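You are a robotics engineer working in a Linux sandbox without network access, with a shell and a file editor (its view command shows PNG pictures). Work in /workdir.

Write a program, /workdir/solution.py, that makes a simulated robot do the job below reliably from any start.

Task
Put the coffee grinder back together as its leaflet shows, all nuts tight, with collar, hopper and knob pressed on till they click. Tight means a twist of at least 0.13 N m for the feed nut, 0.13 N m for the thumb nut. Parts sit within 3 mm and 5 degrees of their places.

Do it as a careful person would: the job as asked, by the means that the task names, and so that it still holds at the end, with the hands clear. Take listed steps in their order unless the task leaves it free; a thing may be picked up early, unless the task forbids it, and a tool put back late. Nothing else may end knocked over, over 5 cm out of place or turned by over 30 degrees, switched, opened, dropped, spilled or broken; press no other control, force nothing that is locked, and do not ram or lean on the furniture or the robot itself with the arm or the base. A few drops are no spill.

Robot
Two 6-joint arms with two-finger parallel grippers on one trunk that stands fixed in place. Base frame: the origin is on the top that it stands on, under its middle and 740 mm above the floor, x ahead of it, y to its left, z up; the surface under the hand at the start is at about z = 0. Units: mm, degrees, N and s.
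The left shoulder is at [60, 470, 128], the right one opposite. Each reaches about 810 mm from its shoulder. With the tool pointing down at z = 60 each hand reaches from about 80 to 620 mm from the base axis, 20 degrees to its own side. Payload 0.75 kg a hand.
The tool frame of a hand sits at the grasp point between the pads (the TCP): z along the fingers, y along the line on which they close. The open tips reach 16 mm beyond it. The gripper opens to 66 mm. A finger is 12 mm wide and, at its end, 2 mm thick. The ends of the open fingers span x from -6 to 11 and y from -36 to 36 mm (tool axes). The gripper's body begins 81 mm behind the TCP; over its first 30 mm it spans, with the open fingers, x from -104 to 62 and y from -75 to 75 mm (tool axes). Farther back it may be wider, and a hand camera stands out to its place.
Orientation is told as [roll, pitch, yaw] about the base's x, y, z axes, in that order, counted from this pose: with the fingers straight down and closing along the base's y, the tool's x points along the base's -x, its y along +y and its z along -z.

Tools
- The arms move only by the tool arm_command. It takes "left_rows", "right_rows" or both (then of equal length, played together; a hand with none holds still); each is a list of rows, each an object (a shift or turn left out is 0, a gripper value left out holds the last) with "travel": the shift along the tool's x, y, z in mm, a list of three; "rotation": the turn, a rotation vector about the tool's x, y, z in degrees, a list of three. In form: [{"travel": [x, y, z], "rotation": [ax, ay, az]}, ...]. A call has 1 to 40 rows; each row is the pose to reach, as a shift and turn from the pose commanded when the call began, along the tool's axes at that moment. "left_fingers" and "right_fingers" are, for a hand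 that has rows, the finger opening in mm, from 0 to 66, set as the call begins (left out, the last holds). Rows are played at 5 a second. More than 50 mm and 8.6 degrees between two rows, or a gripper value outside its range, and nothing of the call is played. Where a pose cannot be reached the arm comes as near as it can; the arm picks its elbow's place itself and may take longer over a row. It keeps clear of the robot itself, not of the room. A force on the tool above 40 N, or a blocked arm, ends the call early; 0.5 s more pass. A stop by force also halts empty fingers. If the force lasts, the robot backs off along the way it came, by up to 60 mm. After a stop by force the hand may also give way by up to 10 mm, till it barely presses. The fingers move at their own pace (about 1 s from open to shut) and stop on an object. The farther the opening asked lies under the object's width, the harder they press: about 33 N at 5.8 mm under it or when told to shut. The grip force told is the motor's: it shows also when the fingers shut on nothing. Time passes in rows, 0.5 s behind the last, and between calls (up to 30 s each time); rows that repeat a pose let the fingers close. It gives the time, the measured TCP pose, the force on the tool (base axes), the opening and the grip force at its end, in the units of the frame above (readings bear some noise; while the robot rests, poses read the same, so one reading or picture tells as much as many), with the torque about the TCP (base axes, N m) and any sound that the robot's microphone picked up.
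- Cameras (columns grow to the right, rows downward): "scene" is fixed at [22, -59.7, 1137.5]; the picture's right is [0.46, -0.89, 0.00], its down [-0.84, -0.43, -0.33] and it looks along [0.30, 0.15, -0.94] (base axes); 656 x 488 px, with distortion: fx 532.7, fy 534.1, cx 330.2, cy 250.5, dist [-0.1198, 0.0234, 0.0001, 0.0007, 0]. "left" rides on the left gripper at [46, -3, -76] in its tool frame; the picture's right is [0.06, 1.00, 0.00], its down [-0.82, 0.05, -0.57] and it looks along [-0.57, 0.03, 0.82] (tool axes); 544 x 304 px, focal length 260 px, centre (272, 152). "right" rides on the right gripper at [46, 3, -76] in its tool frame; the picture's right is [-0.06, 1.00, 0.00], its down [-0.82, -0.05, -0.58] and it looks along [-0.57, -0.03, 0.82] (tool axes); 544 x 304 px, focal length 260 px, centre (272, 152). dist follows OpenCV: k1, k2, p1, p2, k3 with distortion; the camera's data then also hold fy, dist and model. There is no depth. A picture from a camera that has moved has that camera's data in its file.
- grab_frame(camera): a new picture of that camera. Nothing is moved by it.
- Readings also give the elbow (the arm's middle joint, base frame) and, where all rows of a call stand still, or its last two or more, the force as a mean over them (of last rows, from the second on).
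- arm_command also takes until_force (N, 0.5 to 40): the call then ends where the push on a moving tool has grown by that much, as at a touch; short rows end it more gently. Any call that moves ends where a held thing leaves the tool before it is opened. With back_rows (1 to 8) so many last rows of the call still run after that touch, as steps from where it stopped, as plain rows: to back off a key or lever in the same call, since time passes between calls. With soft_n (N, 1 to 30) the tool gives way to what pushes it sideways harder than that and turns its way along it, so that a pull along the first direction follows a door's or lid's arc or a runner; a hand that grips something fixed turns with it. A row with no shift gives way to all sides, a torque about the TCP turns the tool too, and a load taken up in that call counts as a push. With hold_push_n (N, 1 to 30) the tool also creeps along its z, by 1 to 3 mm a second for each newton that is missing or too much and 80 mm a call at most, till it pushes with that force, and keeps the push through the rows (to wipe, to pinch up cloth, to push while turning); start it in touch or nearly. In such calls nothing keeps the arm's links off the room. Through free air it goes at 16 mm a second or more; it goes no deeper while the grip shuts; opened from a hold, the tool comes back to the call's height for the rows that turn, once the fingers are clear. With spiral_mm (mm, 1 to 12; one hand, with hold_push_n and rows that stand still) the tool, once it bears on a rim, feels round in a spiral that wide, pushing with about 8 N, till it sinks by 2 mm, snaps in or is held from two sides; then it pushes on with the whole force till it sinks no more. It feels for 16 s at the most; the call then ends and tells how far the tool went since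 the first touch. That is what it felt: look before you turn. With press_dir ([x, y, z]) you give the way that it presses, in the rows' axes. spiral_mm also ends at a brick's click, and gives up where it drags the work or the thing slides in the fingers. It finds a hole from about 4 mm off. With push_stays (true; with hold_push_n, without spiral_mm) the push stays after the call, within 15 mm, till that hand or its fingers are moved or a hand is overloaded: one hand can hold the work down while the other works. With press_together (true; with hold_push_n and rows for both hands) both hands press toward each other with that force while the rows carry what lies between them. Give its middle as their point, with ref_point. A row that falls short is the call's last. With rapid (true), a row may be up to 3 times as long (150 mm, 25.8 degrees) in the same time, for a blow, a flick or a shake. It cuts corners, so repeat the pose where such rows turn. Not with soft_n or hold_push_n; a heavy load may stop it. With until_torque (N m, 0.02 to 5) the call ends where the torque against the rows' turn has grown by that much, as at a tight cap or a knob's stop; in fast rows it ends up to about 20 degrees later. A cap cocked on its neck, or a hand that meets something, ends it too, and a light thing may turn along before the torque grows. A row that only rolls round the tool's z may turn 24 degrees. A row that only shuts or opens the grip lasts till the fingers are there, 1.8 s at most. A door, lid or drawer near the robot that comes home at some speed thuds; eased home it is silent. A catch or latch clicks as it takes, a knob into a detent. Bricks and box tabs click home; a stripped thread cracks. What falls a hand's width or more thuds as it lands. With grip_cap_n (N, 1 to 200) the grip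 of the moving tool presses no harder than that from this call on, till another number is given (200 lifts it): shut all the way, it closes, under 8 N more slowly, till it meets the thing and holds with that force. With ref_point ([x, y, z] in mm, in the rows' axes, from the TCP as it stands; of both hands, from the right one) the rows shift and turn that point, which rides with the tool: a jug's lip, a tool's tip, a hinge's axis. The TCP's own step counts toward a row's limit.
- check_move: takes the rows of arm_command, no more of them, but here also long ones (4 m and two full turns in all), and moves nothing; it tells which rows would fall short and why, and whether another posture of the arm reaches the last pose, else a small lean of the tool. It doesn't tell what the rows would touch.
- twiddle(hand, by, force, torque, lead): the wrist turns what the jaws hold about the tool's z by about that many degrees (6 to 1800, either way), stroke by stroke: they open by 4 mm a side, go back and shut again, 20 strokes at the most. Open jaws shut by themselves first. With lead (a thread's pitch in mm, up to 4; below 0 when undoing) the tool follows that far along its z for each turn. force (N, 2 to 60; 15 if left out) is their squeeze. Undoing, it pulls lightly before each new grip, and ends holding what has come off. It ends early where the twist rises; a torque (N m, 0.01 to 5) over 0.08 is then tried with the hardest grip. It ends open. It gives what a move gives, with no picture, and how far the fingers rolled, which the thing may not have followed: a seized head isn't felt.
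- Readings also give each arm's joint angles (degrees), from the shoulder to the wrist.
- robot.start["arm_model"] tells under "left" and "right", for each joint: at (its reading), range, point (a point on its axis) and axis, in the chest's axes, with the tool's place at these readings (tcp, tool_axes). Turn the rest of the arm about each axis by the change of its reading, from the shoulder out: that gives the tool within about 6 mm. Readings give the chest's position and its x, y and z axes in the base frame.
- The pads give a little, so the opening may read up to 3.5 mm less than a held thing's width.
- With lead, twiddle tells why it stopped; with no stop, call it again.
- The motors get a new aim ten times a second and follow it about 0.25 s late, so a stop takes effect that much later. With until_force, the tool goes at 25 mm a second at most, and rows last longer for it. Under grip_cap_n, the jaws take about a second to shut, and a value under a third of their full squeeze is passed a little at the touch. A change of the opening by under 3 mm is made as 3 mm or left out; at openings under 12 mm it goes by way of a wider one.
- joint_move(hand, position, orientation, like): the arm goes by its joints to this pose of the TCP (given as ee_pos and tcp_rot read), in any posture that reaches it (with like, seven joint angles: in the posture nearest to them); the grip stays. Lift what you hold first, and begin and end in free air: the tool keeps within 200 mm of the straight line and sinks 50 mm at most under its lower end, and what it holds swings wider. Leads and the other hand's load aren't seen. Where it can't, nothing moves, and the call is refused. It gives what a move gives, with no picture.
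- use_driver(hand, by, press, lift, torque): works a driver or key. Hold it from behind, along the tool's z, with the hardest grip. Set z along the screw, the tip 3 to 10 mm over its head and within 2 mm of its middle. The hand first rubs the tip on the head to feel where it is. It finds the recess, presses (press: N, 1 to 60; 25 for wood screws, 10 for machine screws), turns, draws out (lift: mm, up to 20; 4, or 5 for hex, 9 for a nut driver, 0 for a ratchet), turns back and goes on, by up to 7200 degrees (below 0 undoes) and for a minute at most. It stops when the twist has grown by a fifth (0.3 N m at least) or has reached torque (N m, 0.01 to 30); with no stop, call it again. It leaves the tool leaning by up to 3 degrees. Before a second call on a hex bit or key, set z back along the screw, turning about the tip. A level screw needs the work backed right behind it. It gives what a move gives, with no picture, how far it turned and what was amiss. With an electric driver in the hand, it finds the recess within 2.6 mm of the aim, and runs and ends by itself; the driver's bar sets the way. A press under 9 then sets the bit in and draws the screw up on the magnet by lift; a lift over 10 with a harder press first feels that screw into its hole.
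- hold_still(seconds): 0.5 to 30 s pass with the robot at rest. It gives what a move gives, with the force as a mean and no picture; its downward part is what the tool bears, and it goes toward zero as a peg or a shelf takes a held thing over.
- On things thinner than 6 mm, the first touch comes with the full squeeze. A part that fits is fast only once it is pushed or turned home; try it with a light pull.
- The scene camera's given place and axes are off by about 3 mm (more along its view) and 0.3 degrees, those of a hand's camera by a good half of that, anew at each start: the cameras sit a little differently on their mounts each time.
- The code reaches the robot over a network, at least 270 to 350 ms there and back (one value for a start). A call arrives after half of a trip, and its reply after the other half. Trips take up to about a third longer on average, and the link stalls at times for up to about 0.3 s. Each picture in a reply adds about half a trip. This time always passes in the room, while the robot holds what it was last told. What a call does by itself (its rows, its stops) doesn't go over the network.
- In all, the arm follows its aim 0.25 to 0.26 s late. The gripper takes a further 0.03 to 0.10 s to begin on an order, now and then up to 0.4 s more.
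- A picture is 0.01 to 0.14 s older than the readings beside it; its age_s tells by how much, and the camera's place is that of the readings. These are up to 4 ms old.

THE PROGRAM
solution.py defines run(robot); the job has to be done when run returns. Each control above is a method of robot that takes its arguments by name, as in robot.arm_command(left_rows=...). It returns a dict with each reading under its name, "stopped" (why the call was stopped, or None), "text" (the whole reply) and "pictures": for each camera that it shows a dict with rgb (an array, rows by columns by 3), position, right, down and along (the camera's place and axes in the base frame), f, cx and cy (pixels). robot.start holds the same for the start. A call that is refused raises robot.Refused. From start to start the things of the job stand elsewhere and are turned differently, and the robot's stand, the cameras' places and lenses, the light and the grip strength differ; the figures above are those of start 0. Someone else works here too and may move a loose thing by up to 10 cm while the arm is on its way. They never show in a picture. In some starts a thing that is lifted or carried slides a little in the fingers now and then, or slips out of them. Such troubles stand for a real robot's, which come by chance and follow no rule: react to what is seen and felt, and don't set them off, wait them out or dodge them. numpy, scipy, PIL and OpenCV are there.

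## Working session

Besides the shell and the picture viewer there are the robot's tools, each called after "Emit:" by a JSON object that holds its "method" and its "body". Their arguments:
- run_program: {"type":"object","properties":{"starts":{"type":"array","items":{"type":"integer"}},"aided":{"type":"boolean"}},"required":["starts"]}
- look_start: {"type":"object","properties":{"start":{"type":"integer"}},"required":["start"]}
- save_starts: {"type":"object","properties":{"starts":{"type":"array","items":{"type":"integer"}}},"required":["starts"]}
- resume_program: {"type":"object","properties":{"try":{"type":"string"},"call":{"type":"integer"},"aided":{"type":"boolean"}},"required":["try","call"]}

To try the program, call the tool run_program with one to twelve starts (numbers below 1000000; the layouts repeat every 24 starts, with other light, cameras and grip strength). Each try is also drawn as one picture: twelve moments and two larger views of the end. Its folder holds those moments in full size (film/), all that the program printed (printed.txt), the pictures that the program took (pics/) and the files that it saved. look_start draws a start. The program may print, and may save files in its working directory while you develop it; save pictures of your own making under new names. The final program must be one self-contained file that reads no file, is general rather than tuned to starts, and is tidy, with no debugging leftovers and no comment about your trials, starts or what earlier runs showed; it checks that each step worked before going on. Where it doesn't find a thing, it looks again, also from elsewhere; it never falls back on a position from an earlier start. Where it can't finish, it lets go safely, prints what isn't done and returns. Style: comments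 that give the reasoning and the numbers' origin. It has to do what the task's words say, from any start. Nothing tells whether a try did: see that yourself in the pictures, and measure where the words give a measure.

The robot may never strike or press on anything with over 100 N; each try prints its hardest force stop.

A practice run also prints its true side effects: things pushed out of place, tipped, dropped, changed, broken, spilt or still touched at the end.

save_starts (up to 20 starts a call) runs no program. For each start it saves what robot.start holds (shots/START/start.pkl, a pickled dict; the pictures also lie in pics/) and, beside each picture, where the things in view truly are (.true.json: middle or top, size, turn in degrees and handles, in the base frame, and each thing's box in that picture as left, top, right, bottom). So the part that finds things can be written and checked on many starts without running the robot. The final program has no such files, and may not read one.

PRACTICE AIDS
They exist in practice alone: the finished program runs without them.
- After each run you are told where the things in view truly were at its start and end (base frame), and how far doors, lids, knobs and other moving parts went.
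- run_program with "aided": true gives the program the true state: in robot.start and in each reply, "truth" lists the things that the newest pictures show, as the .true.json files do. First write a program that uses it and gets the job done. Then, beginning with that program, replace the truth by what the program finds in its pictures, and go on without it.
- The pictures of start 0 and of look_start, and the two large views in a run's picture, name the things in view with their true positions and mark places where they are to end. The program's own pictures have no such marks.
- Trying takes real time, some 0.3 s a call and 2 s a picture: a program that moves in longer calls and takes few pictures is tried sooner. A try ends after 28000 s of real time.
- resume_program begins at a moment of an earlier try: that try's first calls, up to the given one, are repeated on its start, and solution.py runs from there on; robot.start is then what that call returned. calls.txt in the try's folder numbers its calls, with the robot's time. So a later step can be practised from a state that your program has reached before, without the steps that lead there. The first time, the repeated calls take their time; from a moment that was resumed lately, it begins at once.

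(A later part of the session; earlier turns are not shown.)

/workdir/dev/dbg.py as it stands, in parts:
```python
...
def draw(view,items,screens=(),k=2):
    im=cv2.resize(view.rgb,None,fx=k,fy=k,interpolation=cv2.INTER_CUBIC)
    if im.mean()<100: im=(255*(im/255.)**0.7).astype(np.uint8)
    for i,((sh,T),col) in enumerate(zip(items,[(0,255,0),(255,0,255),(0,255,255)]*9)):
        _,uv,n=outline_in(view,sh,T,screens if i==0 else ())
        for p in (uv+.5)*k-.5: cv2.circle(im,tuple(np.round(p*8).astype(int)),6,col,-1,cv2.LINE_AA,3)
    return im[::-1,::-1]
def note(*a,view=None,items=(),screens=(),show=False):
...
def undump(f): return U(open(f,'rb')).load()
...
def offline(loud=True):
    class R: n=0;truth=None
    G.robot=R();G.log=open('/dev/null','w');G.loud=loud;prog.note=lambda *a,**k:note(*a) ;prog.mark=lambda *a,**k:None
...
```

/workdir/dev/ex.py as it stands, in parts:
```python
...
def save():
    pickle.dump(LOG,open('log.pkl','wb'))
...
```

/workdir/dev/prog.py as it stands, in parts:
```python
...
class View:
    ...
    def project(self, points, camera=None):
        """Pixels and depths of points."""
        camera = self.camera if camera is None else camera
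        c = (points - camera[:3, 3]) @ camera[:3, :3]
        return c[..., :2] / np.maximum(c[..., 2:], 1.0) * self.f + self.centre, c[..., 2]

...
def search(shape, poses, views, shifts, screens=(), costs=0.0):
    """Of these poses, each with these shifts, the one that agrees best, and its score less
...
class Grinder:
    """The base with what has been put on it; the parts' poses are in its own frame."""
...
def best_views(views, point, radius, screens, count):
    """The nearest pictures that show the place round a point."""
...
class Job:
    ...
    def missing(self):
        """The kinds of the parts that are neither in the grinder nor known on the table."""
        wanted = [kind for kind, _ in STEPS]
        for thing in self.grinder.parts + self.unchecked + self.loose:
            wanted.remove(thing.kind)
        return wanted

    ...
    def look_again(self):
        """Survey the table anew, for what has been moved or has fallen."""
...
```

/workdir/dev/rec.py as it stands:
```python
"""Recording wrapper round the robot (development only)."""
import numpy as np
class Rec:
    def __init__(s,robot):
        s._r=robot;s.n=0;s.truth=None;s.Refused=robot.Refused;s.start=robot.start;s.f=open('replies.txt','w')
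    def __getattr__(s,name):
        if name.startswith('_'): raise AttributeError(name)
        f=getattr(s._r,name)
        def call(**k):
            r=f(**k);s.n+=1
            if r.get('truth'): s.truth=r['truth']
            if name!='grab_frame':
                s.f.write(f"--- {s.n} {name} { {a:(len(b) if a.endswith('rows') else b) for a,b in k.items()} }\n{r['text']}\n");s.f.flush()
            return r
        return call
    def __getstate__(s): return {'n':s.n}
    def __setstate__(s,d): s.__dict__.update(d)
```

Emit:
{"method": "run_program", "body": {"starts": [9,10,12,13], "aided": true}}

```text
start 9: the program ran to its end; ended at 575 s after 264 calls; force stops 0; side effects: none; picture: runs/039_start9/film.png
truly, at the start (base frame, mm): grinder motor base middle [372.0, 7.0, 88.0], turned 97.0 degrees; thrust washer middle [84.0, 285.0, 4.0], turned 153.0 degrees; burr carrier middle [167.0, 277.0, 6.0], turned 152.0 degrees; lower burr middle [292.0, 278.0, 4.0], turned 42.0 degrees; die spring middle [314.0, 408.0, 8.0], turned -128.0 degrees; die spring middle [378.0, 442.0, 8.0], turned -74.0 degrees; upper burr holder middle [443.0, 246.0, 17.0], turned -74.0 degrees; bean guard middle [338.0, -337.0, 11.0], turned 31.0 degrees; hopper lid middle [553.0, 33.0, 15.0], turned -65.0 degrees; grounds spout middle [444.0, 365.0, 21.0], turned -80.0 degrees; cleaning brush middle [187.0, -20.0, 34.0], turned 108.0 degrees; dosing cup middle [274.0, -226.0, 28.0], turned -45.0 degrees; feed nut middle [104.0, 151.0, 13.0], turned 72.0 degrees; thumb nut middle [392.0, 139.0, 10.0], turned -66.0 degrees; thumb nut middle [236.0, -3.0, 10.0], turned -138.0 degrees; thumb nut middle [103.0, 88.0, 10.0], turned 50.0 degrees
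truly, at the end (base frame, mm): grinder motor base middle [372.0, 7.0, 88.0], turned 97.0 degrees; thrust washer middle [185.0, 216.0, 4.0], turned 165.0 degrees; burr carrier middle [167.0, 277.0, 6.0], turned 152.0 degrees; lower burr middle [292.0, 278.0, 4.0], turned 42.0 degrees; die spring middle [401.0, 506.0, 6.0], turned 154.0 degrees; die spring middle [378.0, 442.0, 8.0], turned -74.0 degrees; die spring middle [230.0, 79.0, 8.0], turned 81.0 degrees; upper burr holder middle [443.0, 246.0, 17.0], turned -74.0 degrees; bean guard middle [258.0, -62.0, 11.0], turned -36.0 degrees; hopper lid middle [507.0, 74.0, 15.0], turned -28.0 degrees; grounds spout middle [444.0, 365.0, 21.0], turned -80.0 degrees; cleaning brush middle [419.0, -53.0, 34.0], turned 82.0 degrees; dosing cup middle [227.0, -210.0, 27.0], turned 2.0 degrees; feed nut middle [509.0, 446.0, 10.0], turned -87.0 degrees; thumb nut middle [392.0, 139.0, 10.0], turned -66.0 degrees; thumb nut middle [255.0, -22.0, 10.0], turned -55.0 degrees
139 oops a pose is out of the right arm's reach
157 oops a pose is out of the right arm's reach
die spring [276. 367. 125.] -> (array([102.,  75.,   8.]), 0, 'rest z', 7)
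hopper [308. -63. 217.] -> (array([-102., -218.,   26.]), 57, 'rest z', 30)
dosing cup [ 221. -119.  118.] -> (array([  6., -91.,  27.]), 90, 'rest z', 27)
feed nut [368. 412. 118.] -> (array([141.,  34.,  10.]), 92, 'rest z', 13)
thrust washer [187. 220. 149.] -> (array([-2., -4.,  4.]), 0, 'rest z', 4)
brush [410. -51. 192.] -> (array([ 9., -2., 34.]), 67, 'rest z', 33)
hopper lid [446.  74. 158.] -> (array([61.,  0., 15.]), 0, 'rest z', 14)
bean guard [216.   8. 140.] -> (array([ 42., -70.,  11.]), 0, 'rest z', 11)

start 10: the program ran to its end; ended at 487 s after 212 calls; force stops 0; side effects: none; picture: runs/039_start10/film.png
truly, at the start (base frame, mm): grinder motor base middle [370.0, 82.0, 88.0], turned -92.0 degrees; burr carrier middle [287.0, 502.0, 6.0], turned -13.0 degrees; lower burr middle [204.0, 111.0, 4.0], turned 19.0 degrees; die spring middle [437.0, 228.0, 8.0], turned -140.0 degrees; die spring middle [386.0, 196.0, 8.0], turned 24.0 degrees; die spring middle [205.0, 165.0, 8.0], turned 149.0 degrees; upper burr holder middle [406.0, 325.0, 17.0], turned -56.0 degrees; bean guard middle [275.0, -217.0, 11.0], turned 124.0 degrees; hopper lid middle [563.0, -65.0, 15.0], turned 143.0 degrees; grounds spout middle [176.0, 337.0, 21.0], turned 23.0 degrees; cleaning brush middle [320.0, -80.0, 34.0], turned 49.0 degrees; dosing cup middle [457.0, -102.0, 28.0], turned 30.0 degrees; feed nut middle [524.0, 126.0, 13.0], turned -116.0 degrees; thumb nut middle [325.0, -26.0, 10.0], turned 8.0 degrees; thumb nut middle [226.0, 218.0, 10.0], turned 21.0 degrees; thumb nut middle [368.0, -145.0, 10.0], turned 33.0 degrees
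truly, at the end (base frame, mm): grinder motor base middle [370.0, 82.0, 88.0], turned -92.0 degrees; thrust washer middle [89.0, 125.0, 4.0], turned -34.0 degrees; burr carrier middle [334.0, 34.0, 20.0], turned 117.0 degrees; lower burr middle [204.0, 111.0, 4.0], turned 19.0 degrees; die spring middle [205.0, 165.0, 8.0], turned 149.0 degrees; upper burr holder middle [431.0, 385.0, 17.0], turned -29.0 degrees; bean guard middle [320.0, -125.0, 11.0], turned 119.0 degrees; hopper lid middle [369.0, -40.0, 15.0], turned -20.0 degrees; grounds spout middle [236.0, 387.0, 21.0], turned 109.0 degrees; cleaning brush middle [320.0, -80.0, 34.0], turned 49.0 degrees; dosing cup middle [458.0, -103.0, 28.0], turned 31.0 degrees; thumb nut middle [226.0, 218.0, 10.0], turned 21.0 degrees; thumb nut middle [387.0, -172.0, 10.0], turned 126.0 degrees; grind collar middle [229.0, -126.0, 67.0], turned 51.0 degrees; bean hopper middle [210.0, -131.0, 30.0], turned -87.0 degrees; speed knob middle [136.0, 249.0, 10.0], turned -56.0 degrees
upper burr holder [424. 408. 147.] -> (array([  7., -23.,  17.]), 0, 'rest z', 17)
burr carrier [332.  37. 220.] -> (array([ 2., -3., 20.]), 180, 'rest z', 6)
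grind collar [ 231. -123.  134.] -> (array([-2., -3., 67.]), 0, 'rest z', 6)
bean guard [ 337. -130.  135.] -> (array([-17.,   5.,  11.]), 0, 'rest z', 11)
hopper lid [429. -78. 154.] -> (array([-60.,  38.,  15.]), 0, 'rest z', 14)
die spring [349. 117. 216.] -> (array([-15.,  26.,  20.]), 90, 'rest z', 7)
spout [164. 416. 160.] -> (array([ 72., -29.,  21.]), 180, 'rest z', 21)
feed nut [401. 194. 119.] -> (array([ 29., -56.,  24.]), 92, 'rest z', 13)

start 12: the program crashed; ended at 295 s after 122 calls; force stops 0; side effects: gr hopper is still touched; picture: runs/039_start12/film.png
truly, at the start (base frame, mm): grinder motor base middle [372.0, 203.0, 88.0], turned -91.0 degrees; thrust washer middle [158.0, 149.0, 4.0], turned -165.0 degrees; burr carrier middle [88.0, 276.0, 6.0], turned -2.0 degrees; lower burr middle [269.0, 353.0, 4.0], turned 7.0 degrees; die spring middle [390.0, 319.0, 8.0], turned 19.0 degrees; upper burr holder middle [433.0, 463.0, 17.0], turned -42.0 degrees; bean guard middle [306.0, -131.0, 11.0], turned -174.0 degrees; hopper lid middle [506.0, -73.0, 15.0], turned 87.0 degrees; grounds spout middle [128.0, 199.0, 21.0], turned 122.0 degrees; cleaning brush middle [533.0, 100.0, 34.0], turned -114.0 degrees; dosing cup middle [92.0, 36.0, 28.0], turned -173.0 degrees; feed nut middle [387.0, 613.0, 13.0], turned -111.0 degrees; thumb nut middle [214.0, 120.0, 10.0], turned 39.0 degrees; thumb nut middle [377.0, -78.0, 10.0], turned 58.0 degrees; thumb nut middle [224.0, 185.0, 10.0], turned -81.0 degrees; grind collar middle [344.0, 4.0, 7.0], turned -15.0 degrees
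truly, at the end (base frame, mm): grinder motor base middle [372.0, 203.0, 88.0], turned -91.0 degrees; thrust washer middle [158.0, 149.0, 4.0], turned -165.0 degrees; burr carrier middle [88.0, 276.0, 6.0], turned -2.0 degrees; lower burr middle [269.0, 353.0, 4.0], turned 7.0 degrees; upper burr holder middle [433.0, 463.0, 17.0], turned -42.0 degrees; bean guard middle [262.0, -53.0, 11.0], turned 87.0 degrees; hopper lid middle [436.0, -40.0, 15.0], turned 85.0 degrees; grounds spout middle [128.0, 199.0, 21.0], turned 122.0 degrees; cleaning brush middle [533.0, 100.0, 34.0], turned -114.0 degrees; dosing cup middle [92.0, 36.0, 28.0], turned -173.0 degrees; feed nut middle [208.0, -13.0, 10.0], turned 31.0 degrees; thumb nut middle [214.0, 120.0, 10.0], turned 39.0 degrees; thumb nut middle [375.0, -77.0, 10.0], turned 148.0 degrees; thumb nut middle [224.0, 185.0, 10.0], turned -81.0 degrees; grind collar middle [344.0, 4.0, 7.0], turned -15.0 degrees; bean hopper middle [620.0, 120.0, 58.0], turned -23.0 degrees
122 oops a pose is out of the left arm's reach
Traceback (most recent call last):
  File "solution.py", line 26, in run
    arm.travel(T,job.solids())
    ~~~~~~~~~~^^^^^^^^^^^^^^^^
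  File "/workdir/dev/prog.py", line 675, in travel
    raise Failed(f"a pose is out of the {self.side} arm's reach")
prog.Failed: a pose is out of the left arm's reach

During handling of the above exception, another exception occurred:

Traceback (most recent call last):
  File "solution.py", line 31, in run
    note('oops',e,show=True);job.free_hands()
                             ~~~~~~~~~~~~~~^^
  File "/workdir/dev/prog.py", line 1897, in free_hands
    arm.line(shifted(arm.tool, 35 * UP), pace=0.4)
    ~~~~~~~~^^^^^^^^^^^^^^^^^^^^^^^^^^^^^^^^^^^^^^
  File "/workdir/dev/prog.py", line 694, in line
    raise Failed(f"a line leaves the {self.side} arm's reach")
prog.Failed: a line leaves the left arm's reach

start 13: the program ran to its end; ended at 557 s after 235 calls; force stops 0; side effects: none; picture: runs/039_start13/film.png
truly, at the start (base frame, mm): grinder motor base middle [349.0, 59.0, 88.0], turned -96.0 degrees; thrust washer middle [492.0, 1.0, 4.0], turned -95.0 degrees; burr carrier middle [282.0, 509.0, 6.0], turned -63.0 degrees; lower burr middle [384.0, 346.0, 4.0], turned -179.0 degrees; die spring middle [223.0, -82.0, 8.0], turned -76.0 degrees; die spring middle [209.0, 265.0, 8.0], turned -180.0 degrees; die spring middle [181.0, 219.0, 8.0], turned 54.0 degrees; upper burr holder middle [426.0, 502.0, 17.0], turned 15.0 degrees; bean guard middle [565.0, -151.0, 11.0], turned -135.0 degrees; hopper lid middle [376.0, -223.0, 15.0], turned -67.0 degrees; grounds spout middle [109.0, 346.0, 21.0], turned 148.0 degrees; cleaning brush middle [183.0, 9.0, 34.0], turned 92.0 degrees; dosing cup middle [113.0, -60.0, 28.0], turned 22.0 degrees; feed nut middle [350.0, 216.0, 13.0], turned -24.0 degrees; thumb nut middle [103.0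, 199.0, 10.0], turned 165.0 degrees; thumb nut middle [225.0, -181.0, 10.0], turned -115.0 degrees
truly, at the end (base frame, mm): 
103 oops the thrust washer is not where it was
122 oops stopped in row 4 (left hand): the held thing left the tool; the commanded pose is now the measured one
125 oops the brush is not where it was
hopper [ 461. -129.  117.] -> (array([-106.,   -6.,   15.]), 0, 'rest z', 30)
grind collar [296.  92. 218.] -> None
hopper lid [ 357. -125.  134.] -> (array([ -2., -10.,  15.]), 0, 'rest z', 14)
burr carrier [418. 463. 112.] -> (array([-2.,  1., 95.]), 7, 'rest z', 6)
die spring [306. 199. 156.] -> (array([-97.,  66.,   8.]), 0, 'rest z', 7)
die spring [273.  13. 198.] -> (array([-50., -95.,   8.]), 0, 'rest z', 7)
knob [486. 323. 164.] -> None
lower burr [166.  -4. 113.] -> (array([218., 350.,   4.]), 0, 'rest z', 4)
```

View /workdir/runs/039_start13/film.png

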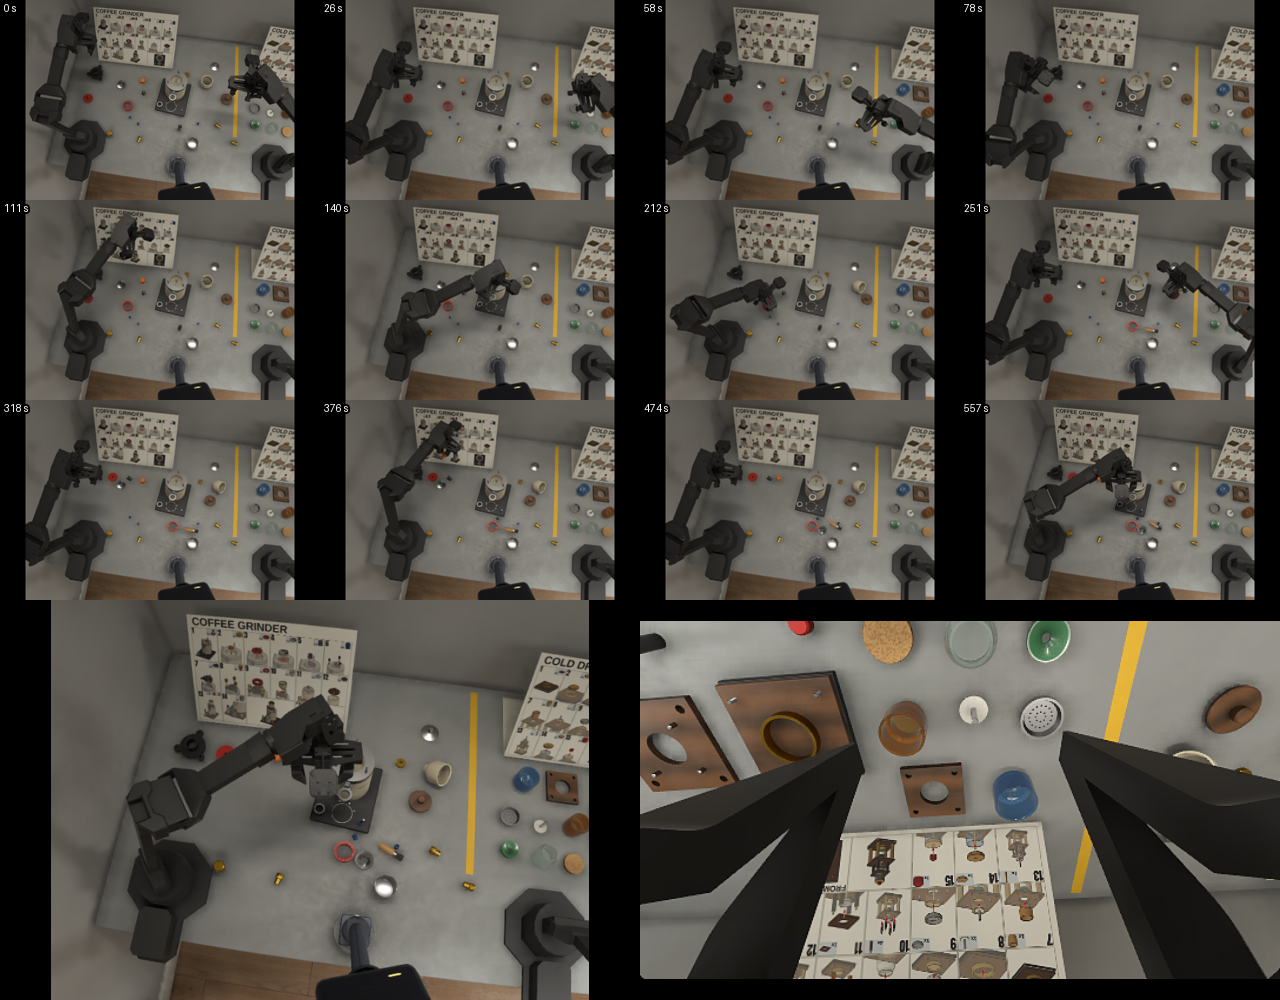

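```bash
cd /workdir; cat runs/039_start13/log.txt | cut -c1-170 | head -50; grep -n "heard" runs/039_start13/replies.txt | head; ls runs/039_start13 | head -30
```

```text
64 MARK begun
68 locate hopper 0.67 0.75 [-0.2 0.2 0.1] 1.42 TRUE [-66.9 -121.2 -14.9] tilt 0
73 shut 60.00 60 [0.3 -0.5 0.6]
74 hold hopper 0.59 0.67 [-0.7 0.7 0.2] [-0.2 -0.6 0.0] 60.00  TRUE [-67.6 -121.1 -14.8] tilt 0
77 DROP hopper 0 [461.4 -128.6 117.1]
80 locate grind collar 0.66 0.79 [0.3 0.1 0.3] 0.99 TRUE [-56.4 -23.8 1.5] tilt 0
83 shut 52.20 53.40 [1.1 -0.4 0.9]
84 hold grind collar 0.59 0.74 [0.4 -0.5 -0.3] [0.1 0.0 -0.0] 52.20  TRUE [-55.8 -23.1 1.0] tilt 0
87 DROP grind collar 1 [296.4 92.3 217.7]
90 locate hopper lid 0.74 0.67 [-0.0 0.3 0.2] 1.19 TRUE [0.9 -1.8 0.4] tilt 0
96 shut 18.30 20 [0.7 0.6 1.6]
97 hold hopper lid 0.72 0.76 [-0.3 0.5 0.0] [0.1 0.0 -0.0] 18.30  TRUE [0.4 -1.4 0.4] tilt 0
100 DROP hopper lid 2 [357.4 -124.8 134.4]
103 locate thrust washer 0.01 0.08 [-3.4 -0.1 0.0] 3.51 TRUE [-26.9 -78.9 -0.0] tilt 0
103 oops the thrust washer is not where it was
106 locate burr carrier 0.62 0.68 [0.4 0.4 0.3] 1.75 TRUE [4.2 -2.0 -0.5] tilt 0
110 shut 16.50 16.20 [-0.1 0.2 0.5]
111 hold burr carrier 0.62 0.68 [-0.2 -0.5 -0.5] [-0.1 -0.1 -0.0] 16.50  TRUE [4.3 -1.8 -1.1] tilt 0
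114 DROP burr carrier 3 [418.0 463.2 112.5]
116 locate feed nut 0.48 0.57 [0.2 0.3 0.1] 0.40 TRUE [2.4 -2.3 0.3] tilt 0
119 shut 17.40 18.80 [0.2 0.3 0.3]
120 hold feed nut 0.48 0.60 [0.5 -0.5 -0.1] [-0.1 0.1 -0.0] 17.40  TRUE [2.4 -2.2 0.1] tilt 0
122 oops stopped in row 4 (left hand): the held thing left the tool; the commanded pose is now the measured one
125 locate brush 0.05 0.32 [3.8 4.8 0.0] 2.25 TRUE [-0.1 -66.1 -24.0] tilt 90
125 oops the brush is not where it was
128 locate die spring 0.57 0.71 [0.7 -0.8 -0.0] 0.95 TRUE [2.5 0.3 0.8] tilt 0
134 shut 10.70 11.60 [0.6 0.8 0.7]
135 hold die spring 0.39 0.56 [0.5 -0.5 0.1] [-0.2 -0.0 0.0] 10.70  TRUE [2.4 0.1 0.7] tilt 0
138 DROP die spring 0 [306.1 198.5 155.9]
140 locate die spring 0.55 0.70 [0.6 -1.1 -0.1] 0.94 TRUE [3.0 -0.3 0.8] tilt 0
143 shut 10.70 11.60 [1.2 0.5 1.0]
144 hold die spring 0.35 0.50 [1.2 -0.5 0.2] [-0.2 -0.1 0.0] 10.70  TRUE [3.2 -0.8 0.8] tilt 0
147 DROP die spring 1 [272.9 13.2 197.5]
149 locate knob 0.61 0.65 [0.0 0.1 0.1] 0.82 TRUE [-66.5 -20.5 3.4] tilt 0
152 shut 24.40 25.60 [0.4 -0.7 1.9]
153 hold knob 0.54 0.67 [0.1 -0.5 0.2] [-0.0 0.4 -0.0] 24.40  TRUE [-66.1 -19.4 3.6] tilt 0
156 DROP knob 2 [485.6 322.8 163.8]
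158 locate lower burr 0.44 0.68 [0.3 0.2 0.3] 1.32 TRUE [3.5 -1.6 -0.3] tilt 0
163 shut 45.80 48 [1.7 0.3 1.1]
164 hold lower burr 0.33 0.56 [0.1 -0.5 -0.2] [0.1 -0.2 0.0] 45.80  TRUE [3.6 -1.3 -0.6] tilt 0
167 DROP lower burr 3 [166.3 -3.7 113.3]
167 MARK dropped
1101:heard: thud
1337:heard: thud
1979:heard: thud
2131:heard: thud
2283:heard: thud
calls.txt
ck0064.pkl
ck0167.pkl
fallen.pkl
film
film.png
log.txt
n0068_locate.jpg
n0074_hold.jpg
n0080_locate.jpg
n0084_hold.jpg
n0090_locate.jpg
n0097_hold.jpg
n0103_locate.jpg
n0106_locate.jpg
n0111_hold.jpg
n0116_locate.jpg
n0120_hold.jpg
n0125_locate.jpg
n0128_locate.jpg
n0135_hold.jpg
n0140_locate.jpg
n0144_hold.jpg
n0149_locate.jpg
n0153_hold.jpg
n0158_locate.jpg
n0164_hold.jpg
pics
printed.txt
replies.txt
```

```bash
cd /workdir/dev; export OMP_NUM_THREADS=1; cat > t_fallen.py <<'EOF'
from dbg import *
offline()
run=sys.argv[1]
job,views,drops,truth=undump(f'/workdir/runs/{run}/fallen.pkl')
for t in job.loose: t.shape=t.kind.shape
job.grinder=Grinder(job.grinder.pose)
job.survey=lambda:views
old=list(job.loose);t0=time.time()
prog.note=lambda *a,**k: note(*a) if a[0]!='found' else None
job.look_again()
print(run,'took',round(time.time()-t0),'missing',[k.name for k in job.missing()])
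new=[t for t in job.loose if t not in old]
tiles=[]
for t in new:
    near=best_views(views,t.middle,t.shape.radius,[job.grinder.screen],6)
    print('  ',t.kind.name,t.middle,round(t.tilt),round(search(t.shape,[t.pose],near,np.zeros((1,3)),[job.grinder.screen])[1],2))
    col=[]
    for v in near[:2]:
        im=draw(v,[t.screen],[job.grinder.screen],3)[::-1,::-1];u=(v.project(t.middle)[0]*3).astype(int)
        im=cv2.copyMakeBorder(im,120,120,120,120,0);c=im[u[1]:u[1]+240,u[0]:u[0]+240]
        col.append(cv2.resize(np.ascontiguousarray(c[::-1,::-1]),(150,150),interpolation=cv2.INTER_AREA))
    tiles.append(np.vstack((col*2)[:2]))
Image.fromarray(np.hstack(tiles)).save(f'/tmp/f_{run}.png')
EOF
(python t_fallen.py 039_start9 > /tmp/a.txt 2>&1; python t_fallen.py 039_start13 >> /tmp/a.txt 2>&1) & python t_fallen.py 039_start10 > /tmp/b.txt 2>&1; wait; cat /tmp/a.txt /tmp/b.txt; python - <<'EOF'
from PIL import Image
ims=[Image.open(f'/tmp/f_039_start{s}.png') for s in (9,13,10)]
o=Image.new('RGB',(max(i.width for i in ims),900))
for k,i in enumerate(ims): o.paste(i,(0,300*k))
o.save('/tmp/f.png')
EOF
```

```text
Still running in the background as job /tmp/bash_jobs.1000/75c1cd9a518c (pid 9461).
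```

View /tmp/f.png

```text
The path /tmp/f.png does not exist. Please provide a valid path.
```

```bash
cat /tmp/bash_jobs.1000/75c1cd9a518c/rc /tmp/bash_jobs.1000/75c1cd9a518c/stdout /tmp/bash_jobs.1000/75c1cd9a518c/stderr; cat /tmp/a.txt /tmp/b.txt | tail -5; ls -la /tmp/f*.png; ps aux | grep t_fallen | head
```

```text
0
0 gone thumb nut 0.00
039_start9 took 454 missing ['brush', 'dosing cup']
   hopper lid [501.   77.   14.4] 0 0.8
   thrust washer [178.5 219.    4. ] 0 0.69
   bean guard [254.  -60.   10.8] 0 0.61
   die spring [393.  510.    5.8] 90 0.59
   hopper [ 204.  -279.    26.6] 57 0.65
   feed nut [502.5 450.   10.2] 96 0.41
   thumb nut [ 681.  -316.5    9.6] 90 0.32
0 gone thrust washer 0.00
0 gone brush 0.01
039_start13 took 357 missing ['die spring', 'die spring']
   hopper lid [ 354.  -134.    14.4] 0 0.81
   grind collar [193.   48.    6.2] 0 0.79
   thrust washer [459.  -73.5   4. ] 0 0.82
   burr carrier [414.  402.    6.2] 180 0.77
   hopper [ 436.  -163.    26.6] 57 0.68
   knob [426.  259.5  12.8] 90 0.66
   lower burr [178.  -4.   4.] 0 0.51
   feed nut [417.  306.   12.6] 0 0.39
   brush [208.5 -69.    8.9] 90 0.42
0 gone thumb nut 0.00
039_start10 took 364 missing ['burr carrier', 'feed nut', 'die spring', 'grind collar']
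   hopper lid [368.  -39.   14.4] 0 0.79
   bean guard [ 320.  -124.    10.8] 0 0.74
   upper burr holder [425. 378.  17.] 0 0.6
   spout [235.5 387.   20.8] 180 0.59
   thumb nut [ 387.  -172.5    9.6] 90 0.5
   hopper lid [368.  -39.   14.4] 0 0.79
   bean guard [ 320.  -124.    10.8] 0 0.74
   upper burr holder [425. 378.  17.] 0 0.6
   spout [235.5 387.   20.8] 180 0.59
   thumb nut [ 387.  -172.5    9.6] 90 0.5
-rw-r--r-- 1 agent agent 1023570 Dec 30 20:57 /tmp/f.png
-rw-r--r-- 1 agent agent  239870 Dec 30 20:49 /tmp/f_039_start10.png
-rw-r--r-- 1 agent agent  432354 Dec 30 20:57 /tmp/f_039_start13.png
-rw-r--r-- 1 agent agent  338086 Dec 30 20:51 /tmp/f_039_start9.png
agent     9604  0.0  0.0   4320  2648 ?        S    21:01   0:00 grep t_fallen
```

View /tmp/f.png

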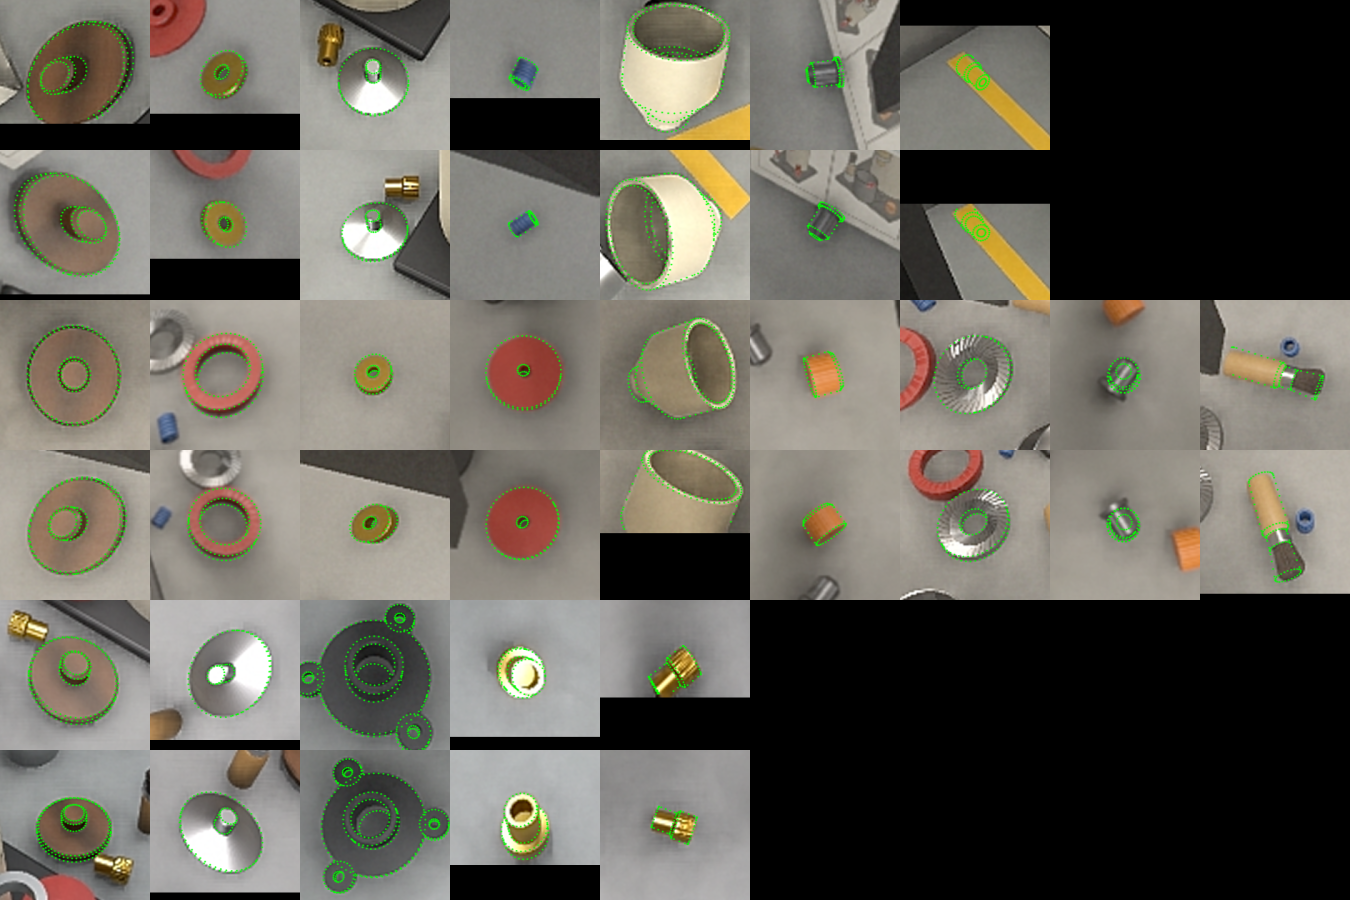

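```bash
cd /workdir; cat dev/stats.py; cat > dev/margins.py <<'EOF'
import glob,sys,re,collections,numpy as np
D=collections.defaultdict(list)
for r in sys.argv[1:]:
  for f in glob.glob(f'/workdir/runs/{r}_*/log.txt'):
    for l in open(f):
        m=re.match(r'\d+ (hold|held|inspect|locate|grinder) ([a-z ]*?) ?(-?\d\.\d+) (\d+\.\d+)',l)
        if m: D[m[2],m[1]].append((float(m[3]),float(m[4])))
for k in sorted({k for k,_ in D}):
    print(k.ljust(18),*[f"{w}: n{len(D[k,w])} "+','.join(f'{x:.2f}'[1:] for x in sorted(a for a,_ in D[k,w])[:3])+(f' sh{min(b for _,b in D[k,w]):.2f}' if w in('inspect','locate') else '')+' |' for w in ('locate','hold','held','inspect','grinder') if D[k,w]])
EOF
python dev/margins.py 034 035; ls runs/035_start4/n092*
```

```text
import sys,glob,re,collections,numpy as np
what=sys.argv[1];D=collections.defaultdict(list)
for pat in sys.argv[2:]:
  for d in sorted(glob.glob(f'/workdir/runs/{pat}*')):
    kind=''
    for l in open(d+'/log.txt'):
        m=re.match(r'\d+ fetch ([a-z ]+?) (left |right )?-?\d',l)
        if m: kind=m.group(1)
        m=re.match(rf'(\d+) {what} ([a-z ]*?) ?(-?[\d.]+) (-?[\d.]+)?',l)
        if m: D[m.group(2) or kind].append((float(m.group(3)),float(m.group(4) or 0),d.split('/')[-1].replace('_start','s')+':'+m.group(1)))
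for k,v in D.items():
    a=np.array([x[:2] for x in v]);v.sort()
    print(k.ljust(18),len(v),'med',np.median(a,0).round(2),'max',a[:,0].max(),'low',*[f'{x[0]}/{x[1]}@{x[2]}' for x in v[:4]])
                   grinder: n726 .41,.44,.48 |
bean guard         locate: n19 .42,.46,.54 sh0.51 | hold: n19 .47,.50,.50 | held: n19 .53,.54,.56 | inspect: n11 .55,.63,.64 sh0.58 |
brush              locate: n19 .37,.47,.49 sh0.46 | hold: n20 .12,.31,.32 | held: n18 .09,.32,.34 | inspect: n11 .30,.34,.37 sh0.44 |
burr carrier       locate: n17 .00,.01,.61 sh0.02 | hold: n15 .56,.56,.59 | held: n15 .48,.53,.54 | inspect: n15 .42,.42,.44 sh0.54 |
die spring         locate: n48 .45,.47,.48 sh0.44 | hold: n57 .24,.30,.30 | held: n42 .25,.27,.28 | inspect: n45 .40,.41,.42 sh0.56 |
dosing cup         locate: n18 .66,.69,.71 sh0.58 | hold: n18 .59,.62,.64 | held: n18 .53,.54,.56 | inspect: n10 .71,.75,.77 sh0.66 |
feed nut           locate: n17 .38,.39,.40 sh0.47 | hold: n17 .37,.38,.39 | held: n17 .29,.30,.30 | inspect: n16 .24,.30,.32 sh0.52 |
grind collar       locate: n14 .60,.62,.62 sh0.67 | hold: n14 .53,.54,.56 | held: n14 .56,.56,.57 | inspect: n11 .56,.57,.59 sh0.85 |
hopper             locate: n20 .60,.66,.69 sh0.64 | hold: n20 .51,.59,.61 | held: n20 .53,.59,.59 | inspect: n11 .60,.67,.69 sh0.63 |
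hopper lid         locate: n19 .58,.63,.64 sh0.59 | hold: n19 .55,.56,.59 | held: n20 .49,.55,.56 | inspect: n11 .57,.59,.61 sh0.58 |
knob               locate: n13 .57,.63,.63 sh0.67 | hold: n13 .43,.49,.49 | held: n15 .44,.45,.51 | inspect: n13 .62,.63,.63 sh0.65 |
lower burr         locate: n16 .01,.29,.37 sh0.02 | hold: n15 .30,.30,.31 | held: n18 .44,.44,.45 | inspect: n15 .69,.70,.71 sh0.74 |
spout              locate: n13 .50,.64,.65 sh0.49 | hold: n13 .42,.47,.50 | held: n13 .40,.49,.50 | inspect: n10 .60,.62,.63 sh0.84 |
thrust washer      locate: n20 .52,.62,.63 sh0.76 | hold: n19 .56,.58,.58 | held: n18 .51,.52,.52 | inspect: n15 .45,.48,.51 sh0.66 |
thumb nut          locate: n132 .40,.41,.43 sh0.40 | hold: n135 .31,.31,.33 | held: n127 .27,.27,.29 | inspect: n38 .44,.46,.46 sh0.48 |
upper burr holder  locate: n17 .48,.49,.50 sh0.54 | hold: n17 .51,.53,.57 | held: n17 .53,.54,.56 | inspect: n15 .48,.49,.58 sh0.56 |
runs/035_start4/n0921_hold.jpg
runs/035_start4/n0924_held.jpg
```

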